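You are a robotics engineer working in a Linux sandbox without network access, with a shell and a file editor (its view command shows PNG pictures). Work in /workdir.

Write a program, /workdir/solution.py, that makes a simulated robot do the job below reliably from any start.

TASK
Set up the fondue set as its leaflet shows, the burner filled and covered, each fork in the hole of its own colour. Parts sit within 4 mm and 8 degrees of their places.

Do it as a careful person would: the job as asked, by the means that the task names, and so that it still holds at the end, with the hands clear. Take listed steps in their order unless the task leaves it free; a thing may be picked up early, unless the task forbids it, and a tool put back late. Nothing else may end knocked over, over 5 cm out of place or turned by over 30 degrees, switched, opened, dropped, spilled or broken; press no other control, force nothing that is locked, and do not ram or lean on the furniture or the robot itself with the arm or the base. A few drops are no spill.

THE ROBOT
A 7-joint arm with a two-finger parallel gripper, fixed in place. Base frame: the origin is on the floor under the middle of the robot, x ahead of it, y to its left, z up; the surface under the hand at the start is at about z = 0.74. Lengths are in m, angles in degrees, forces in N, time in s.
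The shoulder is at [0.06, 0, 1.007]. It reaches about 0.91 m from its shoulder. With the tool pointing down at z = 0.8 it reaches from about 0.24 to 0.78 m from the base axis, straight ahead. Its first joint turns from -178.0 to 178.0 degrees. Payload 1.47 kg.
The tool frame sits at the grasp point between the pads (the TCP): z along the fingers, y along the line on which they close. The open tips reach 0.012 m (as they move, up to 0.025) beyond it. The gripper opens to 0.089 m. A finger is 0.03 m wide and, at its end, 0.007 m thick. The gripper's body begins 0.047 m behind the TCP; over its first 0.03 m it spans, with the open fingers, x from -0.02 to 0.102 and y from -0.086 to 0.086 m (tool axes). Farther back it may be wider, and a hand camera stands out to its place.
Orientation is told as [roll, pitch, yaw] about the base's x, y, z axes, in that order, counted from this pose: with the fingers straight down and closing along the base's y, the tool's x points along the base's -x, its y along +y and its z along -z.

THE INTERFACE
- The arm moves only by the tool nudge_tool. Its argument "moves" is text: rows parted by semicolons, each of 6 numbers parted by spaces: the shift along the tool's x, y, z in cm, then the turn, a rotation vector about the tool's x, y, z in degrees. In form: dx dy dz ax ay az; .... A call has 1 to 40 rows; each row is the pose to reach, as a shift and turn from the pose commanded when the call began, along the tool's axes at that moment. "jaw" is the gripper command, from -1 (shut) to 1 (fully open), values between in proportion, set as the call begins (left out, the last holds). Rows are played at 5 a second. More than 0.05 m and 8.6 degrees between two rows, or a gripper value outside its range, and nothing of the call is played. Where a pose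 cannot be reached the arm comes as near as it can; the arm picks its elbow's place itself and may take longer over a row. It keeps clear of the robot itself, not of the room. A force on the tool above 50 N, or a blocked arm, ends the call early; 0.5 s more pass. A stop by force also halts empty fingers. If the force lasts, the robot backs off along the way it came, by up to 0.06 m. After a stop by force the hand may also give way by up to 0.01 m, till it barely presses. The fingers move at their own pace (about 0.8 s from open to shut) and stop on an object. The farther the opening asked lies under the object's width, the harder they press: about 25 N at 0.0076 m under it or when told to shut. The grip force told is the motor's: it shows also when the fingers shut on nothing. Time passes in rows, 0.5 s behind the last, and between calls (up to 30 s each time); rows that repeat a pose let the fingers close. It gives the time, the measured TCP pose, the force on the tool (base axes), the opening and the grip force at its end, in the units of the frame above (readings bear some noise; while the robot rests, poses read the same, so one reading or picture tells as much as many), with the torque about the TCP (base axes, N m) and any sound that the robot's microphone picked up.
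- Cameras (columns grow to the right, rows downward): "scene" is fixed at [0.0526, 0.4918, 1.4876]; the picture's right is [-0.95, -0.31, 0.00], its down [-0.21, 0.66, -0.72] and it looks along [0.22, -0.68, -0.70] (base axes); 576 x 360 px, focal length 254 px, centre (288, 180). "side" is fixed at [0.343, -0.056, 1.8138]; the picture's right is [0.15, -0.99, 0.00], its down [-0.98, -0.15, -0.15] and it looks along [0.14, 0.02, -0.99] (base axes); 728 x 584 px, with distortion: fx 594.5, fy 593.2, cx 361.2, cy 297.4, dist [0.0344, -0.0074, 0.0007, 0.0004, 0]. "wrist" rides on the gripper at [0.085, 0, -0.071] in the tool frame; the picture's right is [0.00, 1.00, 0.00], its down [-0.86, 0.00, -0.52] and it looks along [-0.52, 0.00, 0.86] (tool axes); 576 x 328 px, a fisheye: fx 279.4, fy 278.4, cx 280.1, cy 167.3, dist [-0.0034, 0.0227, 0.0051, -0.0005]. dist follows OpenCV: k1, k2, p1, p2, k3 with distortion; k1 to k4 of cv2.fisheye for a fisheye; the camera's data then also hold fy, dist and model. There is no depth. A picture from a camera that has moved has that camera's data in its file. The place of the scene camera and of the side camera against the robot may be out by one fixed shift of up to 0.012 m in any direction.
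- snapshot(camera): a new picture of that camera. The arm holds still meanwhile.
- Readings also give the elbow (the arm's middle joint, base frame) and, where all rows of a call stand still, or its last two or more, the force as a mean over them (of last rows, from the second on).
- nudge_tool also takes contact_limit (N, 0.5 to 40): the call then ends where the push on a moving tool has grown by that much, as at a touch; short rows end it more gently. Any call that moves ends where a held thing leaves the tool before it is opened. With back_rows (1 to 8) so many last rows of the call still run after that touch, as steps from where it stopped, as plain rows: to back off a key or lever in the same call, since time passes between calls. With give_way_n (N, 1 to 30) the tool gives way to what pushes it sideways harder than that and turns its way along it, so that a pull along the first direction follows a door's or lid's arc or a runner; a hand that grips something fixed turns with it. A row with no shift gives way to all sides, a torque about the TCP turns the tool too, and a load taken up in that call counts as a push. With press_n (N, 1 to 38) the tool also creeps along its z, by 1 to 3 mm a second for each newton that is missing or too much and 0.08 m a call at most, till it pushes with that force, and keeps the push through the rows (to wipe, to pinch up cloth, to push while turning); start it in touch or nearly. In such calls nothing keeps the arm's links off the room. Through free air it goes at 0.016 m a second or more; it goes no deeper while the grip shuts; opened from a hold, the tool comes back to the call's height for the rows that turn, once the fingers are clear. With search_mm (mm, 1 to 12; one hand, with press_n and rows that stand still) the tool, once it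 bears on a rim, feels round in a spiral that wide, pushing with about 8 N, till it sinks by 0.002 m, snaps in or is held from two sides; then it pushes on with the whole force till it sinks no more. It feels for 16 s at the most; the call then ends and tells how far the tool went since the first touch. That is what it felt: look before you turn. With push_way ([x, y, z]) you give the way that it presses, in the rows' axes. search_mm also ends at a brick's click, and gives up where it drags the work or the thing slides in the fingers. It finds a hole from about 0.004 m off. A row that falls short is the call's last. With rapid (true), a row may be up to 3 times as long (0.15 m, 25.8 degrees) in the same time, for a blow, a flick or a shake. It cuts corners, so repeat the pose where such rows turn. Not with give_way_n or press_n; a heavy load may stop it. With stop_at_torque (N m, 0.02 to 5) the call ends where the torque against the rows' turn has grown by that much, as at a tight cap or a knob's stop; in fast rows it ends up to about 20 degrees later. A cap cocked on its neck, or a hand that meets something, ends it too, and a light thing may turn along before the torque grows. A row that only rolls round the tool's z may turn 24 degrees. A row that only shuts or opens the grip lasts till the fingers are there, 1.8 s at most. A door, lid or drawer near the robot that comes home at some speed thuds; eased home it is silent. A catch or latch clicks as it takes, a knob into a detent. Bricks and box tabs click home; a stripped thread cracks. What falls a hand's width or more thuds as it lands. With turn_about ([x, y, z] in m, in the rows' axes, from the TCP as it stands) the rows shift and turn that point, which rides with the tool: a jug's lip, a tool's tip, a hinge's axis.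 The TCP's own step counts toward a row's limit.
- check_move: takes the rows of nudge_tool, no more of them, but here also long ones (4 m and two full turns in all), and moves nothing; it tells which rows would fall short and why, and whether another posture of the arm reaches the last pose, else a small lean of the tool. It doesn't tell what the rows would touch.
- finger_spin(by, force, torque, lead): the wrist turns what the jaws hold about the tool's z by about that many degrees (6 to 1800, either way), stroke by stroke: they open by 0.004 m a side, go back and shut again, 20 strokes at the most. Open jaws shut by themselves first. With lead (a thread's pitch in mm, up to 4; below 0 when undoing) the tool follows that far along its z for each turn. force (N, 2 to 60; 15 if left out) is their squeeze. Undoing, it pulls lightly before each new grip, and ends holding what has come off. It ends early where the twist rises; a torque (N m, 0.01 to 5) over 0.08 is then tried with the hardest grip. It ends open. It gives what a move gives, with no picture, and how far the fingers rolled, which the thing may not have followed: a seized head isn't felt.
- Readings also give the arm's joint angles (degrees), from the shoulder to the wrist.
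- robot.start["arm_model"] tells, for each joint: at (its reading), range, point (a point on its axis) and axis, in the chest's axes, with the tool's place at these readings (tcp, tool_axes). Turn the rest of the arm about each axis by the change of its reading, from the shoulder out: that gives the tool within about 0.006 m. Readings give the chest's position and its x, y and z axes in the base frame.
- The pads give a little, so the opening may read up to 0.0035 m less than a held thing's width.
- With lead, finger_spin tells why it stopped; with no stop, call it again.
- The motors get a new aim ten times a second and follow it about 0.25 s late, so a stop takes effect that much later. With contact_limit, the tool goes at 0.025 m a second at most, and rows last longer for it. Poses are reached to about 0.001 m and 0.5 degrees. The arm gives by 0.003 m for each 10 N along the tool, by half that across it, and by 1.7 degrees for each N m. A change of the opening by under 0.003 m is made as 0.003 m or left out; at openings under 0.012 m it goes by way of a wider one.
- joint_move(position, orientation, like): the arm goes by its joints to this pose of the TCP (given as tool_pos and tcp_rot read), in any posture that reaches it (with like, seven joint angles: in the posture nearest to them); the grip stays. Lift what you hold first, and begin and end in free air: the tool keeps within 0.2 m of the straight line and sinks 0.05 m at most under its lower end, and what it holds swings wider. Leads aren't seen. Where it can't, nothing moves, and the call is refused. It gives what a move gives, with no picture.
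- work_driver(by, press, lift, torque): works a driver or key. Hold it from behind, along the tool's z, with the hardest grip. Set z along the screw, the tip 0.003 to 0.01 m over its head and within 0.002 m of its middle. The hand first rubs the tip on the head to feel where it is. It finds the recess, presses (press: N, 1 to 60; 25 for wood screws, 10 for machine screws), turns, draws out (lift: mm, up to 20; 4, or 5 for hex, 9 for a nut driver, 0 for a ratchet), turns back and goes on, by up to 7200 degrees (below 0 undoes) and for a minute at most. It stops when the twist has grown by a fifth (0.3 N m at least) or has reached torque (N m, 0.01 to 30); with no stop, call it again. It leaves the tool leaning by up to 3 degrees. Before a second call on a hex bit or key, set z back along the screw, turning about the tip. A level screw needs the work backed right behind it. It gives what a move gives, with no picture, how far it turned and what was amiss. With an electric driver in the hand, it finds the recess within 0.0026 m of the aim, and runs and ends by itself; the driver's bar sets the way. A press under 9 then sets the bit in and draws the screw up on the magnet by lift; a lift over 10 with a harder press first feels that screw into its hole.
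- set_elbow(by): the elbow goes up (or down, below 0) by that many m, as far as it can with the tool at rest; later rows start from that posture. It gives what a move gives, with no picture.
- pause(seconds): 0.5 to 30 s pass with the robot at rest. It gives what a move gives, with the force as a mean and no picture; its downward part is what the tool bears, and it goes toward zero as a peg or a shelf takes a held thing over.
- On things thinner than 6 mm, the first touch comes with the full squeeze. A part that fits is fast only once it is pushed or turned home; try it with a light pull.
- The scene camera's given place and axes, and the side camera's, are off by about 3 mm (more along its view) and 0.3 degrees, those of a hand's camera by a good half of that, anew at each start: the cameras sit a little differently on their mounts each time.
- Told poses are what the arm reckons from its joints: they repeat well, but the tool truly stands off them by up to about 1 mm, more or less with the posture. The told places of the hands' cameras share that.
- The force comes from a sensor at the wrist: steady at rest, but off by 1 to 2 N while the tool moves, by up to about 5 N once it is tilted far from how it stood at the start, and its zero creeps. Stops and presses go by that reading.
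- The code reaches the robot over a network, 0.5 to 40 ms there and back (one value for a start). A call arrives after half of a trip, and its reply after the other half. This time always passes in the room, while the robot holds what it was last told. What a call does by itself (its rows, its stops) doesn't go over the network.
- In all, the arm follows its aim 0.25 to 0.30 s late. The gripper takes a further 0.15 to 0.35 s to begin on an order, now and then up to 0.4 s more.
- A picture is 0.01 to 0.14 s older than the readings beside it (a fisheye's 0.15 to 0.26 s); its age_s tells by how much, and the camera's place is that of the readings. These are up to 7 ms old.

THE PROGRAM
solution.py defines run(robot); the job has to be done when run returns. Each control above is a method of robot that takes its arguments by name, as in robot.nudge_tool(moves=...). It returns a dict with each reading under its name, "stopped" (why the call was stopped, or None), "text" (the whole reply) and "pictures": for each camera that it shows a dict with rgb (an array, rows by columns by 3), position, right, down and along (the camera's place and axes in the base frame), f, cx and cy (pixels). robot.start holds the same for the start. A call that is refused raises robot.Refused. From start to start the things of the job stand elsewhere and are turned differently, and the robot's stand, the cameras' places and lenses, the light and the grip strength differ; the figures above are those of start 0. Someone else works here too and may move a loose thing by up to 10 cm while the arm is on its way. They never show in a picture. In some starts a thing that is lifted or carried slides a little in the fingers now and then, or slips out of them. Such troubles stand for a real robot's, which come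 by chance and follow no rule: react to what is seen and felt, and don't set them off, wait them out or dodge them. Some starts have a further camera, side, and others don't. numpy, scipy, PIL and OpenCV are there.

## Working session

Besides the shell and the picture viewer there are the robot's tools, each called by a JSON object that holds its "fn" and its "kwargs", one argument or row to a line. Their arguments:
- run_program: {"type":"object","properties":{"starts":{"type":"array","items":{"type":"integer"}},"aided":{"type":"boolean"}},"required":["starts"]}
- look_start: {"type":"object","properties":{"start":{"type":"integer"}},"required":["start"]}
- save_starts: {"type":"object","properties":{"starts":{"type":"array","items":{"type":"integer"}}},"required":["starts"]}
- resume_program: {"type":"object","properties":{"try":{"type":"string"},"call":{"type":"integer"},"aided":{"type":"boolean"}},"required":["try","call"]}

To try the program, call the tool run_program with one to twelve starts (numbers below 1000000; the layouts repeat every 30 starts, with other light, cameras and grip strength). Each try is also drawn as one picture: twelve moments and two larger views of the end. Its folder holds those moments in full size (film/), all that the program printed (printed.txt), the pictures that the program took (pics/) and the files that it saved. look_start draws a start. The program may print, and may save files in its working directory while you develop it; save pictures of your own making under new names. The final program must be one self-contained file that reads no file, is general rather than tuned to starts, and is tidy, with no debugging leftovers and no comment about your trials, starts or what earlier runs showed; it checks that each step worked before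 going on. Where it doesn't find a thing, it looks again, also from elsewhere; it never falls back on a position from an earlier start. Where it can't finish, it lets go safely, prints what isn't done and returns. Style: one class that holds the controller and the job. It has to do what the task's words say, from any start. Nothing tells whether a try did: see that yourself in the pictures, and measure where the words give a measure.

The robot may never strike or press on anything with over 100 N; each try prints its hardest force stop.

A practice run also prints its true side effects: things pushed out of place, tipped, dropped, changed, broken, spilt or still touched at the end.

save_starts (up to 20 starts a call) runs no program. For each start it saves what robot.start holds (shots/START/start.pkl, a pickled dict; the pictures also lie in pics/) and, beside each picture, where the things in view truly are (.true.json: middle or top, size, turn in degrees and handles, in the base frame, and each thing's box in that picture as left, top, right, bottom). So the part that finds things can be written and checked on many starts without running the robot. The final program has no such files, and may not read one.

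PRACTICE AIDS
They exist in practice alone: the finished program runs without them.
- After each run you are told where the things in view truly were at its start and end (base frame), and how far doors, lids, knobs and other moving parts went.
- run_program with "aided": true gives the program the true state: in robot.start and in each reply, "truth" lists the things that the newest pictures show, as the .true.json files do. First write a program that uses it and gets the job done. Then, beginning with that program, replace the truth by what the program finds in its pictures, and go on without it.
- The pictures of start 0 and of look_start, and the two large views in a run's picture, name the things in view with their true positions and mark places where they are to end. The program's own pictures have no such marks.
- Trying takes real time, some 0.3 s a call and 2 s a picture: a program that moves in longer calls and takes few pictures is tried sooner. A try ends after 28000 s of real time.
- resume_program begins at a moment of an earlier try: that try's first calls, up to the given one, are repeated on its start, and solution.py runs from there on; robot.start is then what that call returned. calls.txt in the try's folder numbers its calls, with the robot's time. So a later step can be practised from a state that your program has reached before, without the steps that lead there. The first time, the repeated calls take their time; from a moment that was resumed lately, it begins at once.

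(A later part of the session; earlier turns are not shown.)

```bash
cd /workdir; ls; wc -l src/*.py; cat src/0_head.py src/a_geom.py src/b_shapes.py
```

```text
__pycache__
base.py
cal011.pkl
cal1.py
cal2.py
cal3.py
colstat.py
crop.py
crops.py
dbg.py
dev.py
dev_solution.py
devrun.py
ed.py
ev.sh
explore1.py
geo.py
kin.py
leaf.py
lib.py
mont.py
mounts.pkl
mp.py
orth.py
pics
runs
shots
solution.py
src
src_c_old.py
start0
t1.py
t_cal.py
t_find.py
t_fp.py
t_plan.py
tab.py
tab.txt
v
    6 src/0_head.py
   76 src/a_geom.py
  171 src/b_shapes.py
  285 src/c_vision.py
  138 src/d_plan.py
  468 src/e_job.py
 1144 total
"""Sets up the fondue set as its leaflet shows, by sight with the wrist camera."""
from types import SimpleNamespace as Record

import cv2
import numpy as np
from scipy.spatial.transform import Rotation

# ---------------------------------------------------------------- geometry

UP = np.array([0.0, 0.0, 1.0])
DOWN = np.diag([-1.0, 1.0, -1.0])


def turn(vector):
    """Rotation matrix of a rotation vector in radians, or of a stack of them."""
    return Rotation.from_rotvec(vector).as_matrix()


def turn_vector(rotation):
    return Rotation.from_matrix(rotation).as_rotvec()


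def spin(degrees, axis=UP):
    return turn(np.radians(degrees)[..., None] * np.array(axis))


def frame(position=(0, 0, 0), rotation=np.eye(3)):
    """A 4 x 4 pose, or a stack of them."""
    pose = np.zeros(np.broadcast_shapes(np.shape(position)[:-1], np.shape(rotation)[:-2]) + (4, 4))
    pose[..., :3, :3], pose[..., :3, 3], pose[..., 3, 3] = rotation, position, 1
    return pose


def raised(pose, height):
    return frame(np.multiply.outer(height, UP)) @ pose


def stepped(pose, step, pivot):
    """A pose shifted by step[:3] and turned by step[3:] about a pivot, all in its parent frame."""
    return frame(pivot + step[..., :3], turn(step[..., 3:])) @ frame(-pivot) @ pose


def carry(pose, points):
    """Points of a pose's frame, told in its parent frame."""
    return points @ np.swapaxes(pose[..., :3, :3], -1, -2) + pose[..., None, :3, 3]


def middle(shape, pose, scale=1.0):
    """Where a thing's middle is; with another scale, a point lower or higher on its axis."""
    return pose[..., :3, 3] + pose[..., :3, 2] * float(scale * shape.height / 2)


def inside(pose, points):
    """Points of the parent frame, told in the pose's frame."""
    return (points - pose[:3, 3]) @ pose[:3, :3]


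def heading(pose):
    """The turn of a pose about the vertical, in degrees, apart from its lean."""
    return np.degrees(np.arctan2(pose[..., 1, 0] - pose[..., 0, 1], pose[..., 0, 0] + pose[..., 1, 1]))


def lean(pose):
    """Angle in degrees between a pose's z axis and the vertical."""
    return np.degrees(np.arccos(np.clip(pose[..., 2, 2], -1, 1)))


def wrap(degrees, period=360):
    return (degrees + period / 2) % period - period / 2


def polar(radius, degrees, z=0.0):
    a = np.radians(degrees)
    return np.stack(np.broadcast_arrays(radius * np.cos(a), radius * np.sin(a), z), -1)


def grid(*axes):
    return np.stack(np.meshgrid(*axes, indexing="ij"), -1).reshape(-1, len(axes))


def length(vectors):
    return np.sqrt((vectors * vectors).sum(-1))


# ---------------------------------------------------------------- the things

# Ranges of log(red / green), log(blue / green) and log(brightness against the board's wood).
TINTS = {
    "iron": ((0.03, 0.22), (-0.28, -0.02), (-3.0, -0.55)),
    "black": ((-0.04, 0.14), (-0.15, 0.04), (-3.0, -0.8)),
    "steel": ((-0.05, 0.08), (-0.10, 0.05), (-0.9, 1.0)),
    "white": ((-0.03, 0.09), (-0.14, 0.01), (-0.45, 1.0)),
    "cream": ((0.03, 0.11), (-0.25, -0.11), (-0.8, 0.6)),
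    "brass": ((0.05, 0.40), (-1.50, -0.62), (-1.2, 1.0)),
    "brown": ((0.36, 0.68), (-0.70, -0.35), (-1.6, -0.35)),
    "gel": ((-0.90, -0.20), (0.15, 0.50), (-1.6, 0.7)),
    "red": ((0.60, 2.00), (-0.60, 0.05), (-1.6, 0.7)),
    "yellow": ((0.05, 0.32), (-2.20, -0.70), (-1.0, 0.7)),
    "green": ((-1.50, -0.30), (-1.10, -0.25), (-1.6, 0.7)),
    "blue": ((-0.70, -0.08), (0.28, 1.00), (-1.6, 0.7)),
    "purple": ((0.18, 0.90), (0.28, 1.10), (-1.6, 0.7)),
}
SHINY = ("steel", "brass", "white")
COLOURS = ["red", "yellow", "green", "blue", "white", "purple"]

# Sizes of the things are in mm, from the middle of a thing's foot.
AXIS = np.zeros((1, 3))
SOCKETS = polar(70.1, np.arange(3) * 120)
HOLES = polar(39.2, np.arange(6) * 60 - 90)


def at(centres, *rows):
    return [(x, y, *row) for x, y, _ in centres for row in rows]


def hoop(radius, z, count=12):
    return polar(radius, (np.arange(count) + 0.5) * 360 / count, z)


def rod(low, high, count=4):
    return np.outer(np.linspace(low, high, count), UP)


def circles(centres, *rows):
    """Edge points and their directions, for rows of (radius, z)."""
    edges = []
    for x, y, radius, z in at(centres, *rows):
        angles = np.linspace(0, 360, int(np.clip(3 * radius, 20, 100)), endpoint=False)
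        edges += list(np.hstack([polar(radius, angles, z) + [x, y, 0], polar(1, angles + 90)]))
    return edges


def lines(*corners, count=10):
    """Edge points and their directions along a chain of corners."""
    corners = np.array(corners, float)
    return [np.r_[a + t * (b - a), (b - a) / length(b - a)]
            for a, b in zip(corners, corners[1:]) for t in np.linspace(0.12, 0.88, count)]


def make_shape(tubes=(), boxes=(), rims=(), edges=(), walls=(), paint=(), period=0, holed=False):
    """The model of a thing, in m.

    Its solid is made of tubes (x, y, inner, outer, low, high) and boxes (two corners). Its outline is
    made of rims (edges seen from anywhere above), further edges and round walls (x, y, radius, low,
    high). Paint lists (tint, points that show it, points beside the thing that don't). Period is the
    turn after which it looks the same, 0 for a round thing. Slender things may stand in a holed one.
    """
    outline = np.reshape([*rims, *edges], (-1, 6)) / [1000, 1000, 1000, 1, 1, 1]
    spots = [(point, tint, own) for tint, *sets in paint
             for points, own in zip(sets, (1, 0)) for point in points]
    shape = Record(tubes=np.reshape(tubes, (-1, 6)) / 1000, boxes=np.reshape(boxes, (-1, 2, 3)) / 1000,
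                   walls=np.reshape(walls, (-1, 5)) / 1000, edges=outline, period=period, holed=holed,
                   rims=outline[:len(rims):len(rims) // 30 + 1],
                   spots=np.reshape([s[0] for s in spots], (-1, 3)) / 1000,
                   tints=np.float32([TINTS[s[1]] for s in spots]), own=np.float32([s[2] for s in spots]),
                   shiny=np.float32([s[1] in SHINY for s in spots]))
    shape.skin = skin(shape)
    shape.height = shape.skin[:, 2].max()
    shape.slender = bool(shape.height > 8 * length(shape.skin[:, :2]).max())
    shape.radius = length(shape.skin - UP * shape.height / 2).max()
    return shape


def skin(shape):
    """Points spread over a shape's outer faces."""
    points = [grid(*box.T) for box in shape.boxes]
    for x, y, _, outer, low, high in shape.tubes:
        count = int(np.clip(outer * 700, 8, 36))
        points += [hoop(outer, z, count) + [x, y, 0] for z in np.linspace(low, high, int((high - low) / 0.02) + 2)]
    return np.vstack(points)


def distance(thing, points, filled=False):
    """How far points lie outside a thing's solid; filled counts its hollows as solid."""
    local = inside(thing.pose.astype(points.dtype), points)
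    nearest = np.full(points.shape[:-1], np.inf, points.dtype)
    for x, y, inner, outer, low, high in thing.shape.tubes.tolist():
        r, z = np.sqrt((local[..., 0] - x) ** 2 + (local[..., 1] - y) ** 2), local[..., 2]
        across = np.maximum(r - outer, inner - r) if inner and not filled else r - outer
        along = np.maximum(z - high, low - z)
        nearest = np.minimum(nearest, np.where((across > 0) & (along > 0), np.sqrt(across ** 2 + along ** 2),
                                               np.maximum(across, along)))
    for low, high in thing.shape.boxes.astype(points.dtype):
        out = np.maximum(low - local, local - high)
        nearest = np.minimum(nearest, length(np.maximum(out, 0)) + np.minimum(out.max(-1), 0))
    return nearest


def fork_shape(colour):
    return make_shape(
        tubes=at(AXIS, (0, 3, 0, 65), (0, 7.15, 65, 130.5)),
        rims=circles(AXIS, (6.2, 130.5)), edges=circles(AXIS, (7.15, 109), (7.15, 66)),
        walls=at(AXIS, (7.15, 67, 129), (1.8, 22, 60)),
        paint=[(colour, np.vstack([rod(116, 128), hoop(4, 129, 4)]), hoop(15, 126, 4)), ("brown", rod(76, 100))])


PLATE = make_shape(
    tubes=at(AXIS, (0, 91, 0, 9.3), (26.2, 29.5, 9.3, 13.5)) + at(SOCKETS, (5.5, 11, 9.3, 21)),
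    rims=circles(AXIS, (91, 9.3)) + circles(SOCKETS, (5.5, 21), (11, 21)),
    edges=circles(AXIS, (91, 0)) + circles(SOCKETS, (11, 9.3)),
    paint=[("iron", np.vstack([hoop(45, 9, 6), hoop(83, 9)]), hoop(100, 0))], period=120)
CUP = make_shape(
    tubes=at(AXIS, (22.5, 25, 0, 24.4), (0, 23, 0, 3.7)),
    rims=circles(AXIS, (24.4, 24.4), (22.5, 24.4)), edges=circles(AXIS, (22.5, 3.7), (25, 0)),
    walls=at(AXIS, (25, 1, 23.5)),
    paint=[("steel", np.vstack([hoop(9, 12, 6), hoop(17, 15, 6)]), hoop(36, 12, 6))])
GEL = make_shape(
    tubes=at(AXIS, (0, 20.5, 0, 30.3)),
    rims=circles(AXIS, (19.3, 30.5)), edges=circles(AXIS, (20.5, 25), (20.5, 4.9)), walls=at(AXIS, (20.5, 2, 29)),
    paint=[("gel", np.vstack([hoop(7, 30, 4), hoop(15, 30, 8)]), hoop(28, 30, 6))])
COLLAR = make_shape(
    tubes=at(AXIS, (26, 28.5, 0, 25.3), (16.4, 28.5, 21, 25.3)),
    rims=circles(AXIS, (27.3, 25.5), (16.9, 25.5)), edges=circles(AXIS, (28.5, 0), (16.2, 22)),
    walls=at(AXIS, (28.5, 1, 24)),
    paint=[("brass", np.vstack([hoop(20, 24, 8), hoop(25, 22, 8)]), hoop(40, 12, 6))])
SNUFFER = make_shape(
    tubes=at(AXIS, (0, 15, 0, 4), (0, 22.1, 4, 7.5), (0, 7.6, 7.5, 24)),
    rims=circles(AXIS, (22.1, 7.5), (6.6, 24)), edges=circles(AXIS, (7.4, 8)), walls=at(AXIS, (7.6, 9, 22)),
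    paint=[("black", np.vstack([rod(12, 22), hoop(4, 18, 4)])), ("steel", hoop(17.5, 7.5, 10))])
LEG = make_shape(
    tubes=at(AXIS, (0, 5, 0, 100.4), (0, 8.45, 11, 89.4)),
    rims=circles(AXIS, (8.45, 89.4), (5, 98.1)), edges=circles(AXIS, (8.45, 11), (5, 2.3)),
    walls=at(AXIS, (8.45, 11, 89.4), (5, 90, 98), (5, 2, 10)),
    paint=[("iron", np.vstack([rod(20, 96, 8), hoop(5, 84, 4)]), hoop(18, 88, 4))])
RING = make_shape(
    tubes=at(AXIS, (46.2, 61.5, 0, 11.6)) + at(SOCKETS, (6.7, 11.25, 0, 11.9)),
    rims=circles(AXIS, (47, 11.6), (61.3, 11.6)) + circles(SOCKETS, (6.7, 11.9), (11.25, 11.9)),
    edges=circles(AXIS, (47, 0), (61.3, 0)) + circles(SOCKETS, (11.25, 0)),
    paint=[("iron", np.vstack([hoop(54, 8), *(hoop(9, 9, 3) + socket for socket in SOCKETS)]),
            np.vstack([hoop(34, 6, 6), hoop(74, 6, 6)]))], period=120)
POT = make_shape(
    tubes=at(AXIS, (0, 45, 0, 7.5), (0, 57, 7.5, 10.5), (53.3, 57.5, 7.5, 67.5)),
    boxes=[((-15, 56, 50), (15, 75, 55)), ((-15, -75, 50), (15, -56, 55))],
    rims=circles(AXIS, (56.3, 67.5)) + [edge for s in (1, -1) for edge in lines(
        (-14.8, 58 * s, 55), (-14.8, 75 * s, 55), (14.8, 75 * s, 55), (14.8, 58 * s, 55))],
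    edges=circles(AXIS, (56.6, 7.9), (53.5, 10.3)), walls=at(AXIS, (57.5, 10, 64)),
    paint=[("cream", np.vstack([hoop(25, 66, 4), hoop(48, 66)]), hoop(66, 66, 6)),
           ("red", grid([-11, 11], [-70, -64, 64, 70], [54]), grid([-20, 20], [-69, 69], [54]))], period=180)
FORK_RING = make_shape(
    tubes=at(AXIS, (48, 52, 0, 7), (15.8, 60, 7, 9.3), (15.8, 18.8, 9.3, 27)) + at(HOLES, (5.2, 8.8, 9.3, 20.6)),
    rims=circles(AXIS, (60.1, 9.3), (15.8, 27), (19.2, 27)) + circles(HOLES, (8.8, 20.6)),
    edges=circles(AXIS, (15.8, 7.4)) + circles(HOLES, (5.2, 20.6)),
    paint=[(colour, hoop(7, 19.5, 3) + hole) for colour, hole in zip(COLOURS, HOLES)] + [("steel", hoop(54, 9, 6))],
    period=360)
LEAFLET = make_shape(
    boxes=[((0, -210, 0), (40, 210, 300))],
    rims=lines((0, 210, 200), (0, 210, 0), (0, -210, 0), (0, -210, 200), count=20),
    paint=[("white", grid([0], np.linspace(-203, 203, 8), [7]), grid([0], np.linspace(-150, 150, 4), [-14])),
           ("white", grid([0], [-203, 203], [50, 100, 150]), grid([0], [-222, 222], [30, 80]))], period=360)
BOARD = make_shape(boxes=[((-105, -360, -12), (215, 360, 0))])
RACK = make_shape(boxes=[((-45, -70, -4), (45, 70, 64))], holed=True)
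HOLDER = make_shape(boxes=[((-17, -72, -3), (17, 72, 12))], holed=True)
TABLE = make_shape(boxes=[((-2000, -2000, -300), (2000, 2000, 0))])
```

```bash
cd /workdir; cat src/c_vision.py src/d_plan.py
```

```text
# ---------------------------------------------------------------- the hand

def finger_tip(width):
    """How far the finger tips stand beyond the TCP: the fingers swing on parallel links."""
    return np.sqrt(0.055 ** 2 - (width / 2 - 0.009) ** 2) - 0.0303


def finger_boxes(width):
    """Fingers and knuckles as boxes (low corner, high corner) in the tool frame."""
    side = np.array([[(-15, 0, -38), (15, 7, 0)], [(-9, 0, -38), (9, 14, -21)],
                     [(-16, 3, -69), (16, 21, -38)], [(-11, 3, -85), (11, 36, -50)]]) / 1000
    side = side + [0, width / 2, finger_tip(width)]
    return np.sort(np.vstack([side, side * [1, -1, 1]]), axis=1)


# ---------------------------------------------------------------- pictures

# How far a thing may be from where it is thought to be: shifts in m, then turns in radians.
LEVEL = (0.004, 0.004, 0, 0, 0, 0.1)
FREE = (0.004, 0.004, 0.004, 0.2, 0.2, 0.1)
STEADY = (0.0006, 0.0006, 0, 0, 0, 0.006)
GRIPPED = (0.0007, 0.0005, 0.0007, 0.006, 0.006, 0.01)
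SLID = (0.005, 0.0005, 0.005, 0.02, 0.15, 0.02)


def make_view(picture, tool, width, mount):
    """A wrist picture, made ready for fitting. Mount corrects the camera's told pose."""
    axes = Rotation.from_matrix(np.transpose([picture[k] for k in ("right", "down", "along")])).as_matrix()
    told = frame(picture["position"], axes)
    view = Record(told=told, camera=told @ mount, tool=tool, width=width, dist=[float(k) for k in picture["dist"]],
                  focal=np.float32([picture["f"], picture["fy"]]), centre=np.float32([picture["cx"], picture["cy"]]))
    smooth = cv2.GaussianBlur(np.float32(picture["rgb"]), (0, 0), 0.6)
    view.gx, view.gy = (cv2.Sobel(smooth, cv2.CV_32F, dx, 1 - dx) / 8 for dx in (1, 0))
    xx, yy, xy = ((a * b).sum(-1) for a, b in ((view.gx, view.gx), (view.gy, view.gy), (view.gx, view.gy)))
    faint = 2 * np.percentile(xx + yy, 40) + (0.3 + 0.02 * cv2.GaussianBlur(smooth.mean(-1), (0, 0), 2)) ** 2
    view.edges = np.float32(np.dstack([xx - yy, 2 * xy]) / (xx + yy + faint)[..., None])
    view.frame = np.pad(np.ones(np.subtract(xx.shape, 6), np.float32), 3)
    free = view.frame.copy()
    for box in finger_boxes(width) + [[-0.001], [0.001]]:
        pixels = project(view, carry(tool, grid(*np.linspace(*box, 4).T)))
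        cv2.fillConvexPoly(free, cv2.convexHull(np.int32(pixels)), 0)
    view.soft_edges = np.dstack([cv2.GaussianBlur(view.edges, (0, 0), 1.2), free])
    view.tints = np.dstack([tint_map(smooth), free + free * np.clip((np.median(smooth, -1) - 235) / 15, 0, 1)])
    return view


def tint_map(rgb):
    """Each pixel's tint (see TINTS), balanced on the wood of the board."""
    log = np.log(rgb + 6)
    tints = np.dstack([log[..., 0] - log[..., 1], log[..., 2] - log[..., 1], log.max(-1)])
    wood = (abs(tints[..., 0] - 0.27) < 0.16) & (abs(tints[..., 1] + 0.45) < 0.2) & (tints[..., 2] > 4.5)
    level = np.median(tints[wood], 0) if wood.mean() > 0.03 else [0.24, -0.38, 5.15]
    return np.float32(tints - level + [0.21, -0.34, 0])


def project(view, points):
    """Fisheye pixels of base-frame points."""
    q = inside(view.camera.astype(points.dtype), points)
    r = np.sqrt(q[..., 0] ** 2 + q[..., 1] ** 2) + 1e-9
    a = np.minimum(np.arctan2(r, q[..., 2]), 1.6)
    s, (k1, k2, k3, k4) = a * a, view.dist
    scale = a * (1 + s * (k1 + s * (k2 + s * (k3 + s * k4)))) / r
    return q[..., :2] * scale[..., None] * view.focal + view.centre


def sample(image, pixels, method=cv2.INTER_LINEAR):
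    """Values of an image at any array of pixels; zero outside it."""
    flat = pixels.reshape(-1, 2).astype(np.float32)
    padded = np.pad(flat, ((0, 512 - len(flat) % 512), (0, 0))).reshape(-1, 512, 2)
    values = cv2.remap(image, padded, None, method)
    return values.reshape(-1, *image.shape[2:])[:len(flat)].reshape(pixels.shape[:-1] + image.shape[2:])


def behind_boxes(boxes, points, eye):
    """Which points are hidden from the eye by one of these boxes."""
    way = (eye - points + 1e-9)[:, None]
    a, b = (boxes[:, 0] - points[:, None]) / way, (boxes[:, 1] - points[:, None]) / way
    return (np.maximum(np.minimum(a, b).max(-1), 0) < np.minimum(np.maximum(a, b).min(-1), 1)).any(1)


def behind_shape(shape, pose, points, eye):
    """Which points are hidden from the eye by a thing."""
    points, eye = inside(pose, points), inside(pose, eye)
    x, y, inner, outer, low, high = (shape.tubes + [0, 0, 2e-4, -2e-4, 2e-4, -2e-4]).T
    way = eye - points + 1e-9
    a, b = (low - points[:, 2:]) / way[:, 2:], (high - points[:, 2:]) / way[:, 2:]
    first, last = np.maximum(np.minimum(a, b), 0), np.minimum(np.maximum(a, b), 1)
    px, py, wx, wy = points[:, :1] - x, points[:, 1:2] - y, way[:, :1], way[:, 1:2]
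    nearest = np.minimum(np.maximum(-(px * wx + py * wy) / (wx * wx + wy * wy), first), last)
    r0, r1, least = (np.hypot(px + t * wx, py + t * wy) for t in (first, last, nearest))
    hidden = (first < last) & (least < outer) & (np.maximum(r0, r1) > inner)
    return hidden.any(1) | behind_boxes(shape.boxes + [[3e-4], [-3e-4]], points, eye)


def in_sight(view, points, others):
    """Which points lie in the picture, hidden by neither the fingers nor other things."""
    eye = view.camera[:3, 3]
    seen = sample(view.frame, project(view, points)) > 0.99
    fingers = finger_boxes(view.width) + [[-0.0008], [0.0008]]
    seen &= ~behind_boxes(fingers, inside(view.tool, points), inside(view.tool, eye))
    for other in others:
        if other.shape.height > 0:
            seen &= ~behind_shape(other.shape, other.pose, points, eye)
    return seen


def outline(view, shape, pose, others):
    """A thing's visible edge points (place and direction, in its own frame), and their share of its outline."""
    eye = inside(pose, view.camera[:3, 3])
    edges = [shape.edges]
    for x, y, radius, low, high in shape.walls:
        far, z = np.hypot(eye[0] - x, eye[1] - y), np.arange(low + 0.001, high - 0.0005, 0.002)
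        if far > 0.15 * abs(eye[2] - high) + radius:
            for side in (-1, 1):
                angle = np.degrees(np.arctan2(eye[1] - y, eye[0] - x) + side * np.arccos(radius / far))
                edges.append(np.hstack([polar(radius, angle, z) + [x, y, 0], np.tile(UP, (len(z), 1))]))
    edges = np.vstack(edges)
    edges = edges[~behind_shape(shape, np.eye(4), edges[:, :3], eye)]
    seen = in_sight(view, carry(pose, edges[:, :3]), others)
    return edges[seen], seen.sum() / max(len(seen), 1)


def edge_pixels(view, poses, edges):
    """Pixels of edge points and the edges' unit normals in the picture."""
    pixels = project(view, carry(poses, edges[:, :3]))
    along = project(view, carry(poses, edges[:, :3] + edges[:, 3:] * 1e-4)) - pixels
    return pixels, along[..., ::-1] * np.float32([1, -1]) / (length(along)[..., None] + 1e-9)


def edge_support(values, normals):
    """Up to 1 where the picture has an edge that runs as predicted, down to -1 where one crosses."""
    x, y = normals[..., 0], normals[..., 1]
    return values[..., 0] * (x * x - y * y) + 2 * values[..., 1] * x * y


def edge_offsets(view, pixels, normals, reach):
    """How far along each normal the nearest clear edge lies (pixels), and how clear it is."""
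    steps = np.arange(-reach, reach + 0.1, 0.5)
    spots = pixels[:, None] + normals[:, None] * steps[:, None]
    slope = length(sample(view.gx, spots, cv2.INTER_CUBIC) * normals[:, None, :1]
                   + sample(view.gy, spots, cv2.INTER_CUBIC) * normals[:, None, 1:])
    before, middle, after = slope[:, :-2], slope[:, 1:-1], slope[:, 2:]
    peaks = np.sqrt(middle) * ((middle >= before) & (middle > after)) * np.exp(-(steps[1:-1] / reach) ** 2)
    best = np.arange(len(pixels)), peaks.argmax(1)
    bend = np.minimum(before[best] - 2 * middle[best] + after[best], -1e-6)
    offsets = steps[1:-1][best[1]] + 0.25 * np.clip((before[best] - after[best]) / bend, -1, 1)
    clear = edge_support(sample(view.edges, pixels + normals * offsets[:, None]), normals)
    return offsets, np.clip(clear, 0, 1) * (peaks[best] > 0)


def paint_match(view, shape, poses, seen=None):
    """How well the colours agree (0 to 1) on and beside a thing, and the share of its spots in sight."""
    values = sample(view.tints, project(view, carry(poses, shape.spots.astype(poses.dtype))))
    excess = np.maximum(shape.tints[..., 0] - values[..., :3], values[..., :3] - shape.tints[..., 1])
    match = np.exp(-np.maximum(excess, 0) ** 2 @ np.float32([0.05, 0.06, 0.2]) ** -2)
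    match = np.maximum(match, (values[..., 3] - 1) * shape.shiny)
    seen = np.minimum(values[..., 3], 1) if seen is None else seen
    on, beside = ((((match * seen) @ spots) + 0.25) / (seen @ spots + 0.5) for spots in (shape.own, 1 - shape.own))
    return on, 1 - 0.3 * beside, seen @ shape.own / shape.own.sum()


def nearness(view, points):
    """How much a view counts for things at these places."""
    return np.minimum(0.3 / length(points - view.camera[:3, 3]), 1.5) ** 3


def rate(shape, poses, views, others, outlines=None):
    """A quick score for each of many poses: from the paint alone, or also from each view's outline."""
    poses = np.float32(poses)
    tops, total, weight = middle(shape, poses, 1.7), np.zeros(len(poses)), np.zeros(len(poses))
    for i, view in enumerate(views):
        live = np.flatnonzero((weight < 1) | (total > (0.08 if outlines else 0.2) * weight))
        if shape.radius < 0.1 and len(poses) > 2000:
            live = live[sample(view.frame, project(view, tops[live])) > 0.5]
            for rack in (other for other in others if other.shape is RACK):
                live = live[~behind_shape(RACK, rack.pose, tops[live], view.camera[:3, 3])]
        for some in np.array_split(live, len(live) // 4000 + 1):
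            score, contrast, share = paint_match(view, shape, poses[some])
            if outlines:
                pixels, normals = edge_pixels(view, poses[some], np.float32(outlines[i]))
                values = sample(view.soft_edges, pixels)
                support = (edge_support(values, normals) * values[..., 2]).sum(1) / (values[..., 2].sum(1) + 3)
                score = score * contrast * (0.15 + support)
            share = share ** 2 * nearness(view, tops[some])
            total[some] += score * share
            weight[some] += share
    return total / (weight + 0.15)


def quality(shape, pose, views, others, tinted=True):
    """How well the views' edges, and colours if tinted, bear out a pose (0 to 1); and how many good views there are."""
    total = weight = 0
    for view in views:
        edges, share = outline(view, shape, pose, others)
        if share > 0.15:
            offsets, clear = edge_offsets(view, *edge_pixels(view, pose, edges), 2.5)
            paint = paint_match(view, shape, pose, in_sight(view, carry(pose, shape.spots), others))[0] if tinted else 1
            share *= nearness(view, middle(shape, pose))
            total += share * paint * np.mean(clear * np.exp(-(offsets / 1.5) ** 2))
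            weight += share
    return total / (weight + 0.1), weight


def footing(shape, pose, others):
    """How believably a thing rests on the others (0 to 1): it neither sinks into them nor floats."""
    points = carry(pose, shape.skin)
    gap = min([max(distance(other, points).min(), 0 if shape.slender and other.shape.holed else -1)
               for other in others], default=0)
    return np.exp(-(max(gap - 0.005, -0.002 - gap, 0) / 0.004) ** 2)


def adjust(shape, views, others, model, spread, reaches=(5, 4, 3, 2.5, 2, 2)):
    """The values, expected within their spread, for which model(values, view) puts a thing's outline on the edges."""
    x = np.zeros(len(spread))
    probes = np.vstack([x, 1e-3 * np.eye(len(x))])
    for reach in reaches:
        stiffness, pull = np.eye(len(x)), -x
        for view in views:
            poses = model((x + probes) * spread, view)
            edges, share = outline(view, shape, poses[0], others)
            if share > 0.1:
                pixels, normals = edge_pixels(view, poses[0], edges)
                offsets, clear = edge_offsets(view, pixels, normals, reach)
                slopes = ((project(view, carry(poses[1:], edges[:, :3])) - pixels) * normals).sum(-1) * 1e3
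                weighted = slopes * clear ** 2 / (1 + (offsets / (0.3 * reach)) ** 2) * 100 / (len(edges) + 100)
                stiffness, pull = stiffness + weighted @ slopes.T, pull + weighted @ offsets
        x = x + np.linalg.solve(stiffness, pull)
    return x * spread


def moved(shape, pose, steps, axes):
    """A thing's pose after steps (shift, turn about its middle) along some axes; round things keep their spin."""
    shift, swing, axis = steps[..., :3] @ axes.T, steps[..., 3:] @ axes.T, pose[..., :3, 2]
    if not shape.period:
        swing = swing - axis * (swing * axis).sum(-1, keepdims=True)
    return stepped(pose, np.concatenate([shift, swing], -1), middle(shape, pose))


def fit(shape, pose, views, others, spread, axes=np.eye(3)):
    """A thing's pose refined on the views' edges, free to step by about the spread."""
    step = adjust(shape, views, others, lambda steps, _: moved(shape, pose, steps, axes), np.array(spread))
    return moved(shape, pose, step, axes)


def freedom(pose):
    """The spread for a thing at rest: one that stands level will not lean."""
    return LEVEL if lean(pose) < 2 else FREE


def wander(shape, pose, views, others, spread, axes=np.eye(3)):
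    """The best rated pose within three times the spread of a first guess, by a narrowing random search."""
    random, steps, bounds = np.random.default_rng(0), np.zeros((1, 6)), 3 * np.array(spread)
    outlines = [edges[::len(edges) // 60 + 1] for edges in (outline(v, shape, pose, others)[0] for v in views)]
    stride = np.minimum(spread, np.repeat([1, 0.007 / shape.radius], 3))
    for size in (1.5, 1.1, 0.8, 0.55, 0.35, 0.2):
        tries = steps[np.arange(1000) % len(steps)] + random.normal(size=(1000, 6)) * size * stride
        steps = np.vstack([steps, np.clip(tries, -bounds, bounds)])
        steps = steps[np.argsort(-rate(shape, moved(shape, pose, steps, axes), views, others, outlines))[:25]]
    return moved(shape, pose, steps[0], axes)


def settle(shape, pose, views, others, likely, possible, axes=np.eye(3)):
    """The best fit near a guess, and its quality: within the likely spread, unless the wider one fits clearly better."""
    near = fit(shape, pose, views, others, likely, axes)
    far = fit(shape, wander(shape, pose, views, others, possible, axes), views, others, possible, axes)
    near_mark, far_mark = (quality(shape, p, views, others)[0] * footing(shape, p, others) for p in (near, far))
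    apart = length(carry(near, shape.skin) - carry(far, shape.skin)).max()
    return (far, far_mark) if far_mark > near_mark * (1.08 if apart > 0.002 else 1.3) else (near, near_mark)


def search(shape, poses, views, others, count):
    """The likeliest places of a thing among many guesses, as (pose, quality), best first."""
    for other in others:
        poses = poses[distance(other, middle(shape, poses, 0.8), filled=True) > 0.002]
    scores = rate(shape, poses, views, others)
    poses = poses[scores >= 0.6 * scores.max(initial=0)]
    scores, found = rate(shape, poses, views, others, [shape.rims] * len(views)), []
    while len(found) < count and scores.max(initial=0) > 0.08:
        guess = poses[scores.argmax()]
        scores[length(middle(shape, poses) - middle(shape, guess)) < min(shape.radius, 0.025)] = 0
        best = sorted(views, key=lambda v: -outline(v, shape, guess, others)[1] * nearness(v, guess[:3, 3]))[:5]
        found.append(settle(shape, wander(shape, guess, best, others, LEVEL), best, others, freedom(guess), FREE))
    return sorted(found, key=lambda item: -item[1])


# ---------------------------------------------------------------- reach and clearance

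BODY = np.array([[(-22, -55, -100), (22, 55, -50)], [(-40, -40, -200), (40, 40, -75)],
                 [(30, -20, -125), (70, 20, -85)], [(66, -22, -110), (106, 22, -50)]]) / 1000
AMPLE = 0.03


def hand_points(width):
    """Points on the faces of the hand, in the tool frame; the parts behind the fingers get a wider berth."""
    points = []
    for i, box in enumerate([*finger_boxes(width), *BODY]):
        berth, spacing = (0.006, 0.022) if i >= 8 else (0.002, 0.013) if i % 4 > 1 else (0, 0.0065)
        low, high = box[0] - berth, box[1] + berth
        lattice = grid(*(np.linspace(a, b, int(np.ceil((b - a) / spacing - 0.2)) + 1) for a, b in zip(low, high)))
        points.append(lattice[(np.isclose(lattice, low) | np.isclose(lattice, high)).any(1)])
    return np.vstack(points)


def clearance(poses, points, things, ample=AMPLE):
    """For each pose, the least distance from the points that ride on it to the things, up to ample."""
    flat, gaps = np.float32(poses).reshape(-1, 4, 4), []
    bounds = [carry(thing.pose, thing.shape.skin) for thing in things]
    for some in np.array_split(flat, len(flat) // 400 + 1):
        world = carry(some, np.float32(points))
        low, high = world.min(1, initial=9), world.max(1, initial=-9)
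        gap = np.full(world.shape[:2], ample, np.float32)
        for thing, corners in zip(things, bounds):
            a, b = corners.min(0) - ample, corners.max(0) + ample
            rows = np.flatnonzero(((high > a) & (low < b)).all(1))
            i, j = np.nonzero(((world[rows] > a) & (world[rows] < b)).all(-1))
            gap[rows[i], j] = np.minimum(gap[rows[i], j], distance(thing, world[rows[i], j]))
        gaps.append(gap.min(1))
    return np.concatenate(gaps).reshape(poses.shape[:-2])


def bearing(poses):
    """The direction from the shoulder to these poses, in degrees."""
    return np.degrees(np.arctan2(poses[..., 1, 3], poses[..., 0, 3] - 0.06))


def arm_pose(arm, joints):
    """For rows of joint angles (radians): the tool's pose, and a point on each joint's axis and its direction."""
    link, pivots, axes = frame(np.zeros((len(joints), 3))), [], []
    for pivot, axis, angle in zip(arm.pivots, arm.axes, (joints - arm.rest).T):
        pivots.append(link[:, :3, :3] @ pivot + link[:, :3, 3])
        axes.append(link[:, :3, :3] @ axis)
        link = link @ frame(pivot, turn(np.outer(angle, axis))) @ frame(-pivot)
    return link @ arm.tool, np.stack(pivots, 1), np.stack(axes, 1)


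def posture(arm, poses, things=(), roll=150):
    """Joint angles (degrees) for tool poses with the elbow up, and whether each is in easy reach and clear of things."""
    goals = poses.reshape(-1, 4, 4)
    joints = np.tile([0, 0.5, 0, 1.7, 0, 1.2, 0], (len(goals), 1))
    joints[:, 0] = np.radians(bearing(goals))
    joints[:, 6] = np.radians(wrap(bearing(goals) - heading(goals[:, :3, :3] @ DOWN) + 180))
    live = np.arange(len(goals))
    for _ in range(20):
        tools, pivots, axes = arm_pose(arm, joints[live])
        miss = np.hstack([goals[live, :3, 3] - tools[:, :3, 3],
                          0.3 * turn_vector(goals[live, :3, :3] @ tools[:, :3, :3].transpose(0, 2, 1))])
        slopes = np.concatenate([np.cross(axes, tools[:, None, :3, 3] - pivots), 0.3 * axes], -1)
        slopes[:, 2] = 0
        step = (slopes @ np.linalg.solve(slopes.transpose(0, 2, 1) @ slopes + 1e-4 * np.eye(6), miss[..., None]))[..., 0]
        joints[live] += step * np.minimum(1, 0.4 / (abs(step).max(1, keepdims=True) + 1e-9))
        live = live[length(miss) > 0.001]
        if not len(live):
            break
    _, pivots, axes = arm_pose(arm, joints)
    joints = wrap(np.degrees(joints))
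    fine = length(pivots[:, 4] - pivots[:, 0]) < 0.641
    fine &= (abs(joints[:, 4]) < 100) & (joints[:, 5] > 12) & (joints[:, 5] < 160) & (abs(joints[:, 6]) < roll)
    fine[live] = False
    links = np.stack([pivots[:, 4] - back * axes[:, 4] for back in (0, 0.06, 0.12, 0.18, 0.24)]
                     + [pivots[:, 6], pivots[:, 6] - 0.09 * axes[:, 6]], 1)
    for thing in things:
        fine &= distance(thing, links).min(1) > 0.07
    return joints.reshape(poses.shape[:-2] + (7,)), fine.reshape(poses.shape[:-2])


def between(start, goal, twist=0.0, ease=1.0, step=0.025):
    """Poses from start to goal, in steps that one row may take, turning about the vertical by about twist degrees."""
    change = goal[:3, :3] @ start[:3, :3].T
    twist += wrap(heading(change) - twist)
    swing, shift = turn_vector(spin(-twist) @ change), goal[:3, 3] - start[:3, 3]
    turning = (abs(twist) + np.degrees(length(swing))) * max(ease, 1 / ease)
    t = np.linspace(0, 1, int(max(length(shift) / step, turning / 7.5)) + 2)
    s = t ** ease if ease >= 1 else 1 - (1 - t) ** (1 / ease)
    return frame(start[:3, 3] + np.outer(t, shift), spin(s * twist) @ turn(np.outer(s, swing)) @ start[:3, :3])


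def hidden(point, tools, things):
    """Whether things stand between a point and the camera, for each of these tool poses."""
    eyes = tools[:, :3, :3] @ [0.085, 0, -0.071] + tools[:, :3, 3]
    return sum(behind_shape(thing.shape, thing.pose, eyes, point) for thing in things) > np.zeros(len(tools))


# ---------------------------------------------------------------- the leaflet's steps

def make_part(name, shape, on, seat, depth, slack, width, top, tips, rim=0, openings=(20, 10), period=15):
    """A part to be set up, with sizes in mm.

    It goes on the part named on: its foot at the seat's x and y from that part and the seat's z above the
    board. It sinks in by depth and may be let go slack short of that; period is the turn that leaves it as
    good. It is gripped at its width, on its axis or at the radius rim, from its top down to one of tips,
    with the fingers open by one of openings more.
    """
    rows = grid(np.arange(0, 360, 15), [0, 10, -10, 20, -20, 30, -30, 42, -42, 55, -55], tips, sorted({rim, -rim}))
    azimuth, pitch, tip, radius = rows.T
    overlap = np.minimum(top - tip, 24)
    rotation = spin(azimuth - 90) @ DOWN @ spin(pitch, [0, 1, 0])
    pad = polar(radius, azimuth, tip + overlap / 2) / 1000
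    ahead = overlap / 2000 * np.cos(np.radians(pitch)) - finger_tip(width / 1000)
    return Record(name=name, shape=shape, on=on, seat=np.array(seat) / 1000, depth=depth / 1000, slack=slack / 1000,
                  width=width / 1000, openings=(width + np.array(openings)) / 1000, period=period,
                  grips=frame(pad + rotation[:, :, 2] * ahead[:, None], rotation),
                  grip_costs=0.07 * abs(pitch) + 0.003 * pitch ** 2 + 8 * abs(tip - tips[0]) / (top - tips[0]),
                  pose=None, origin=None, since=0, sure=False, placed=False)


def make_parts():
    """The parts in the order of the leaflet; of the forks, those that stand farthest from the rack go first."""
    parts = [make_part("burner cup", CUP, "plate", (0, 0, 9), 4.5, 2.2, 49.5, 24, (7, 10, 14)),
             make_part("fuel gel", GEL, "burner cup", (0, 0, 13), 21, 7, 41, 30, (17.5, 20, 22)),
             make_part("collar", COLLAR, "burner cup", (0, 0, 25.7), 18, 3, 57.3, 25, (4, 8, 13)),
             make_part("snuffer", SNUFFER, "collar", (0, 0, 45.3), 6, 2.5, 15.5, 24, (10.5, 13, 16))]
    parts += [make_part(f"leg {i + 1}", LEG, "plate", socket + [0, 0, 10], 11, 4, 16.8, 89, (62, 50))
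              for i, socket in enumerate(SOCKETS[[0, 2, 1]])]
    parts += [make_part("pot ring", RING, "plate", (0, 0, 99), 12, 4.5, 16, 11.6, (1.8, 3.5), rim=54, period=120),
              make_part("pot", POT, "pot ring", (0, 0, 104), 8, 3.5, 4.4, 67, (40, 48), rim=55.4, period=180),
              make_part("fork ring", FORK_RING, "pot", (0, 0, 164), 8, 3.5, 37, 27, (11.5, 14, 17), openings=(6.5,),
                        period=360)]
    for i in (3, 4, 2, 5, 1, 0):
        parts.append(make_part(COLOURS[i] + " fork", fork_shape(COLOURS[i]), "fork ring", HOLES[i] + [0, 0, 117],
                               68, 8, 14.3, 131, (104, 92), openings=(14, 9), period=180))
    return parts
```

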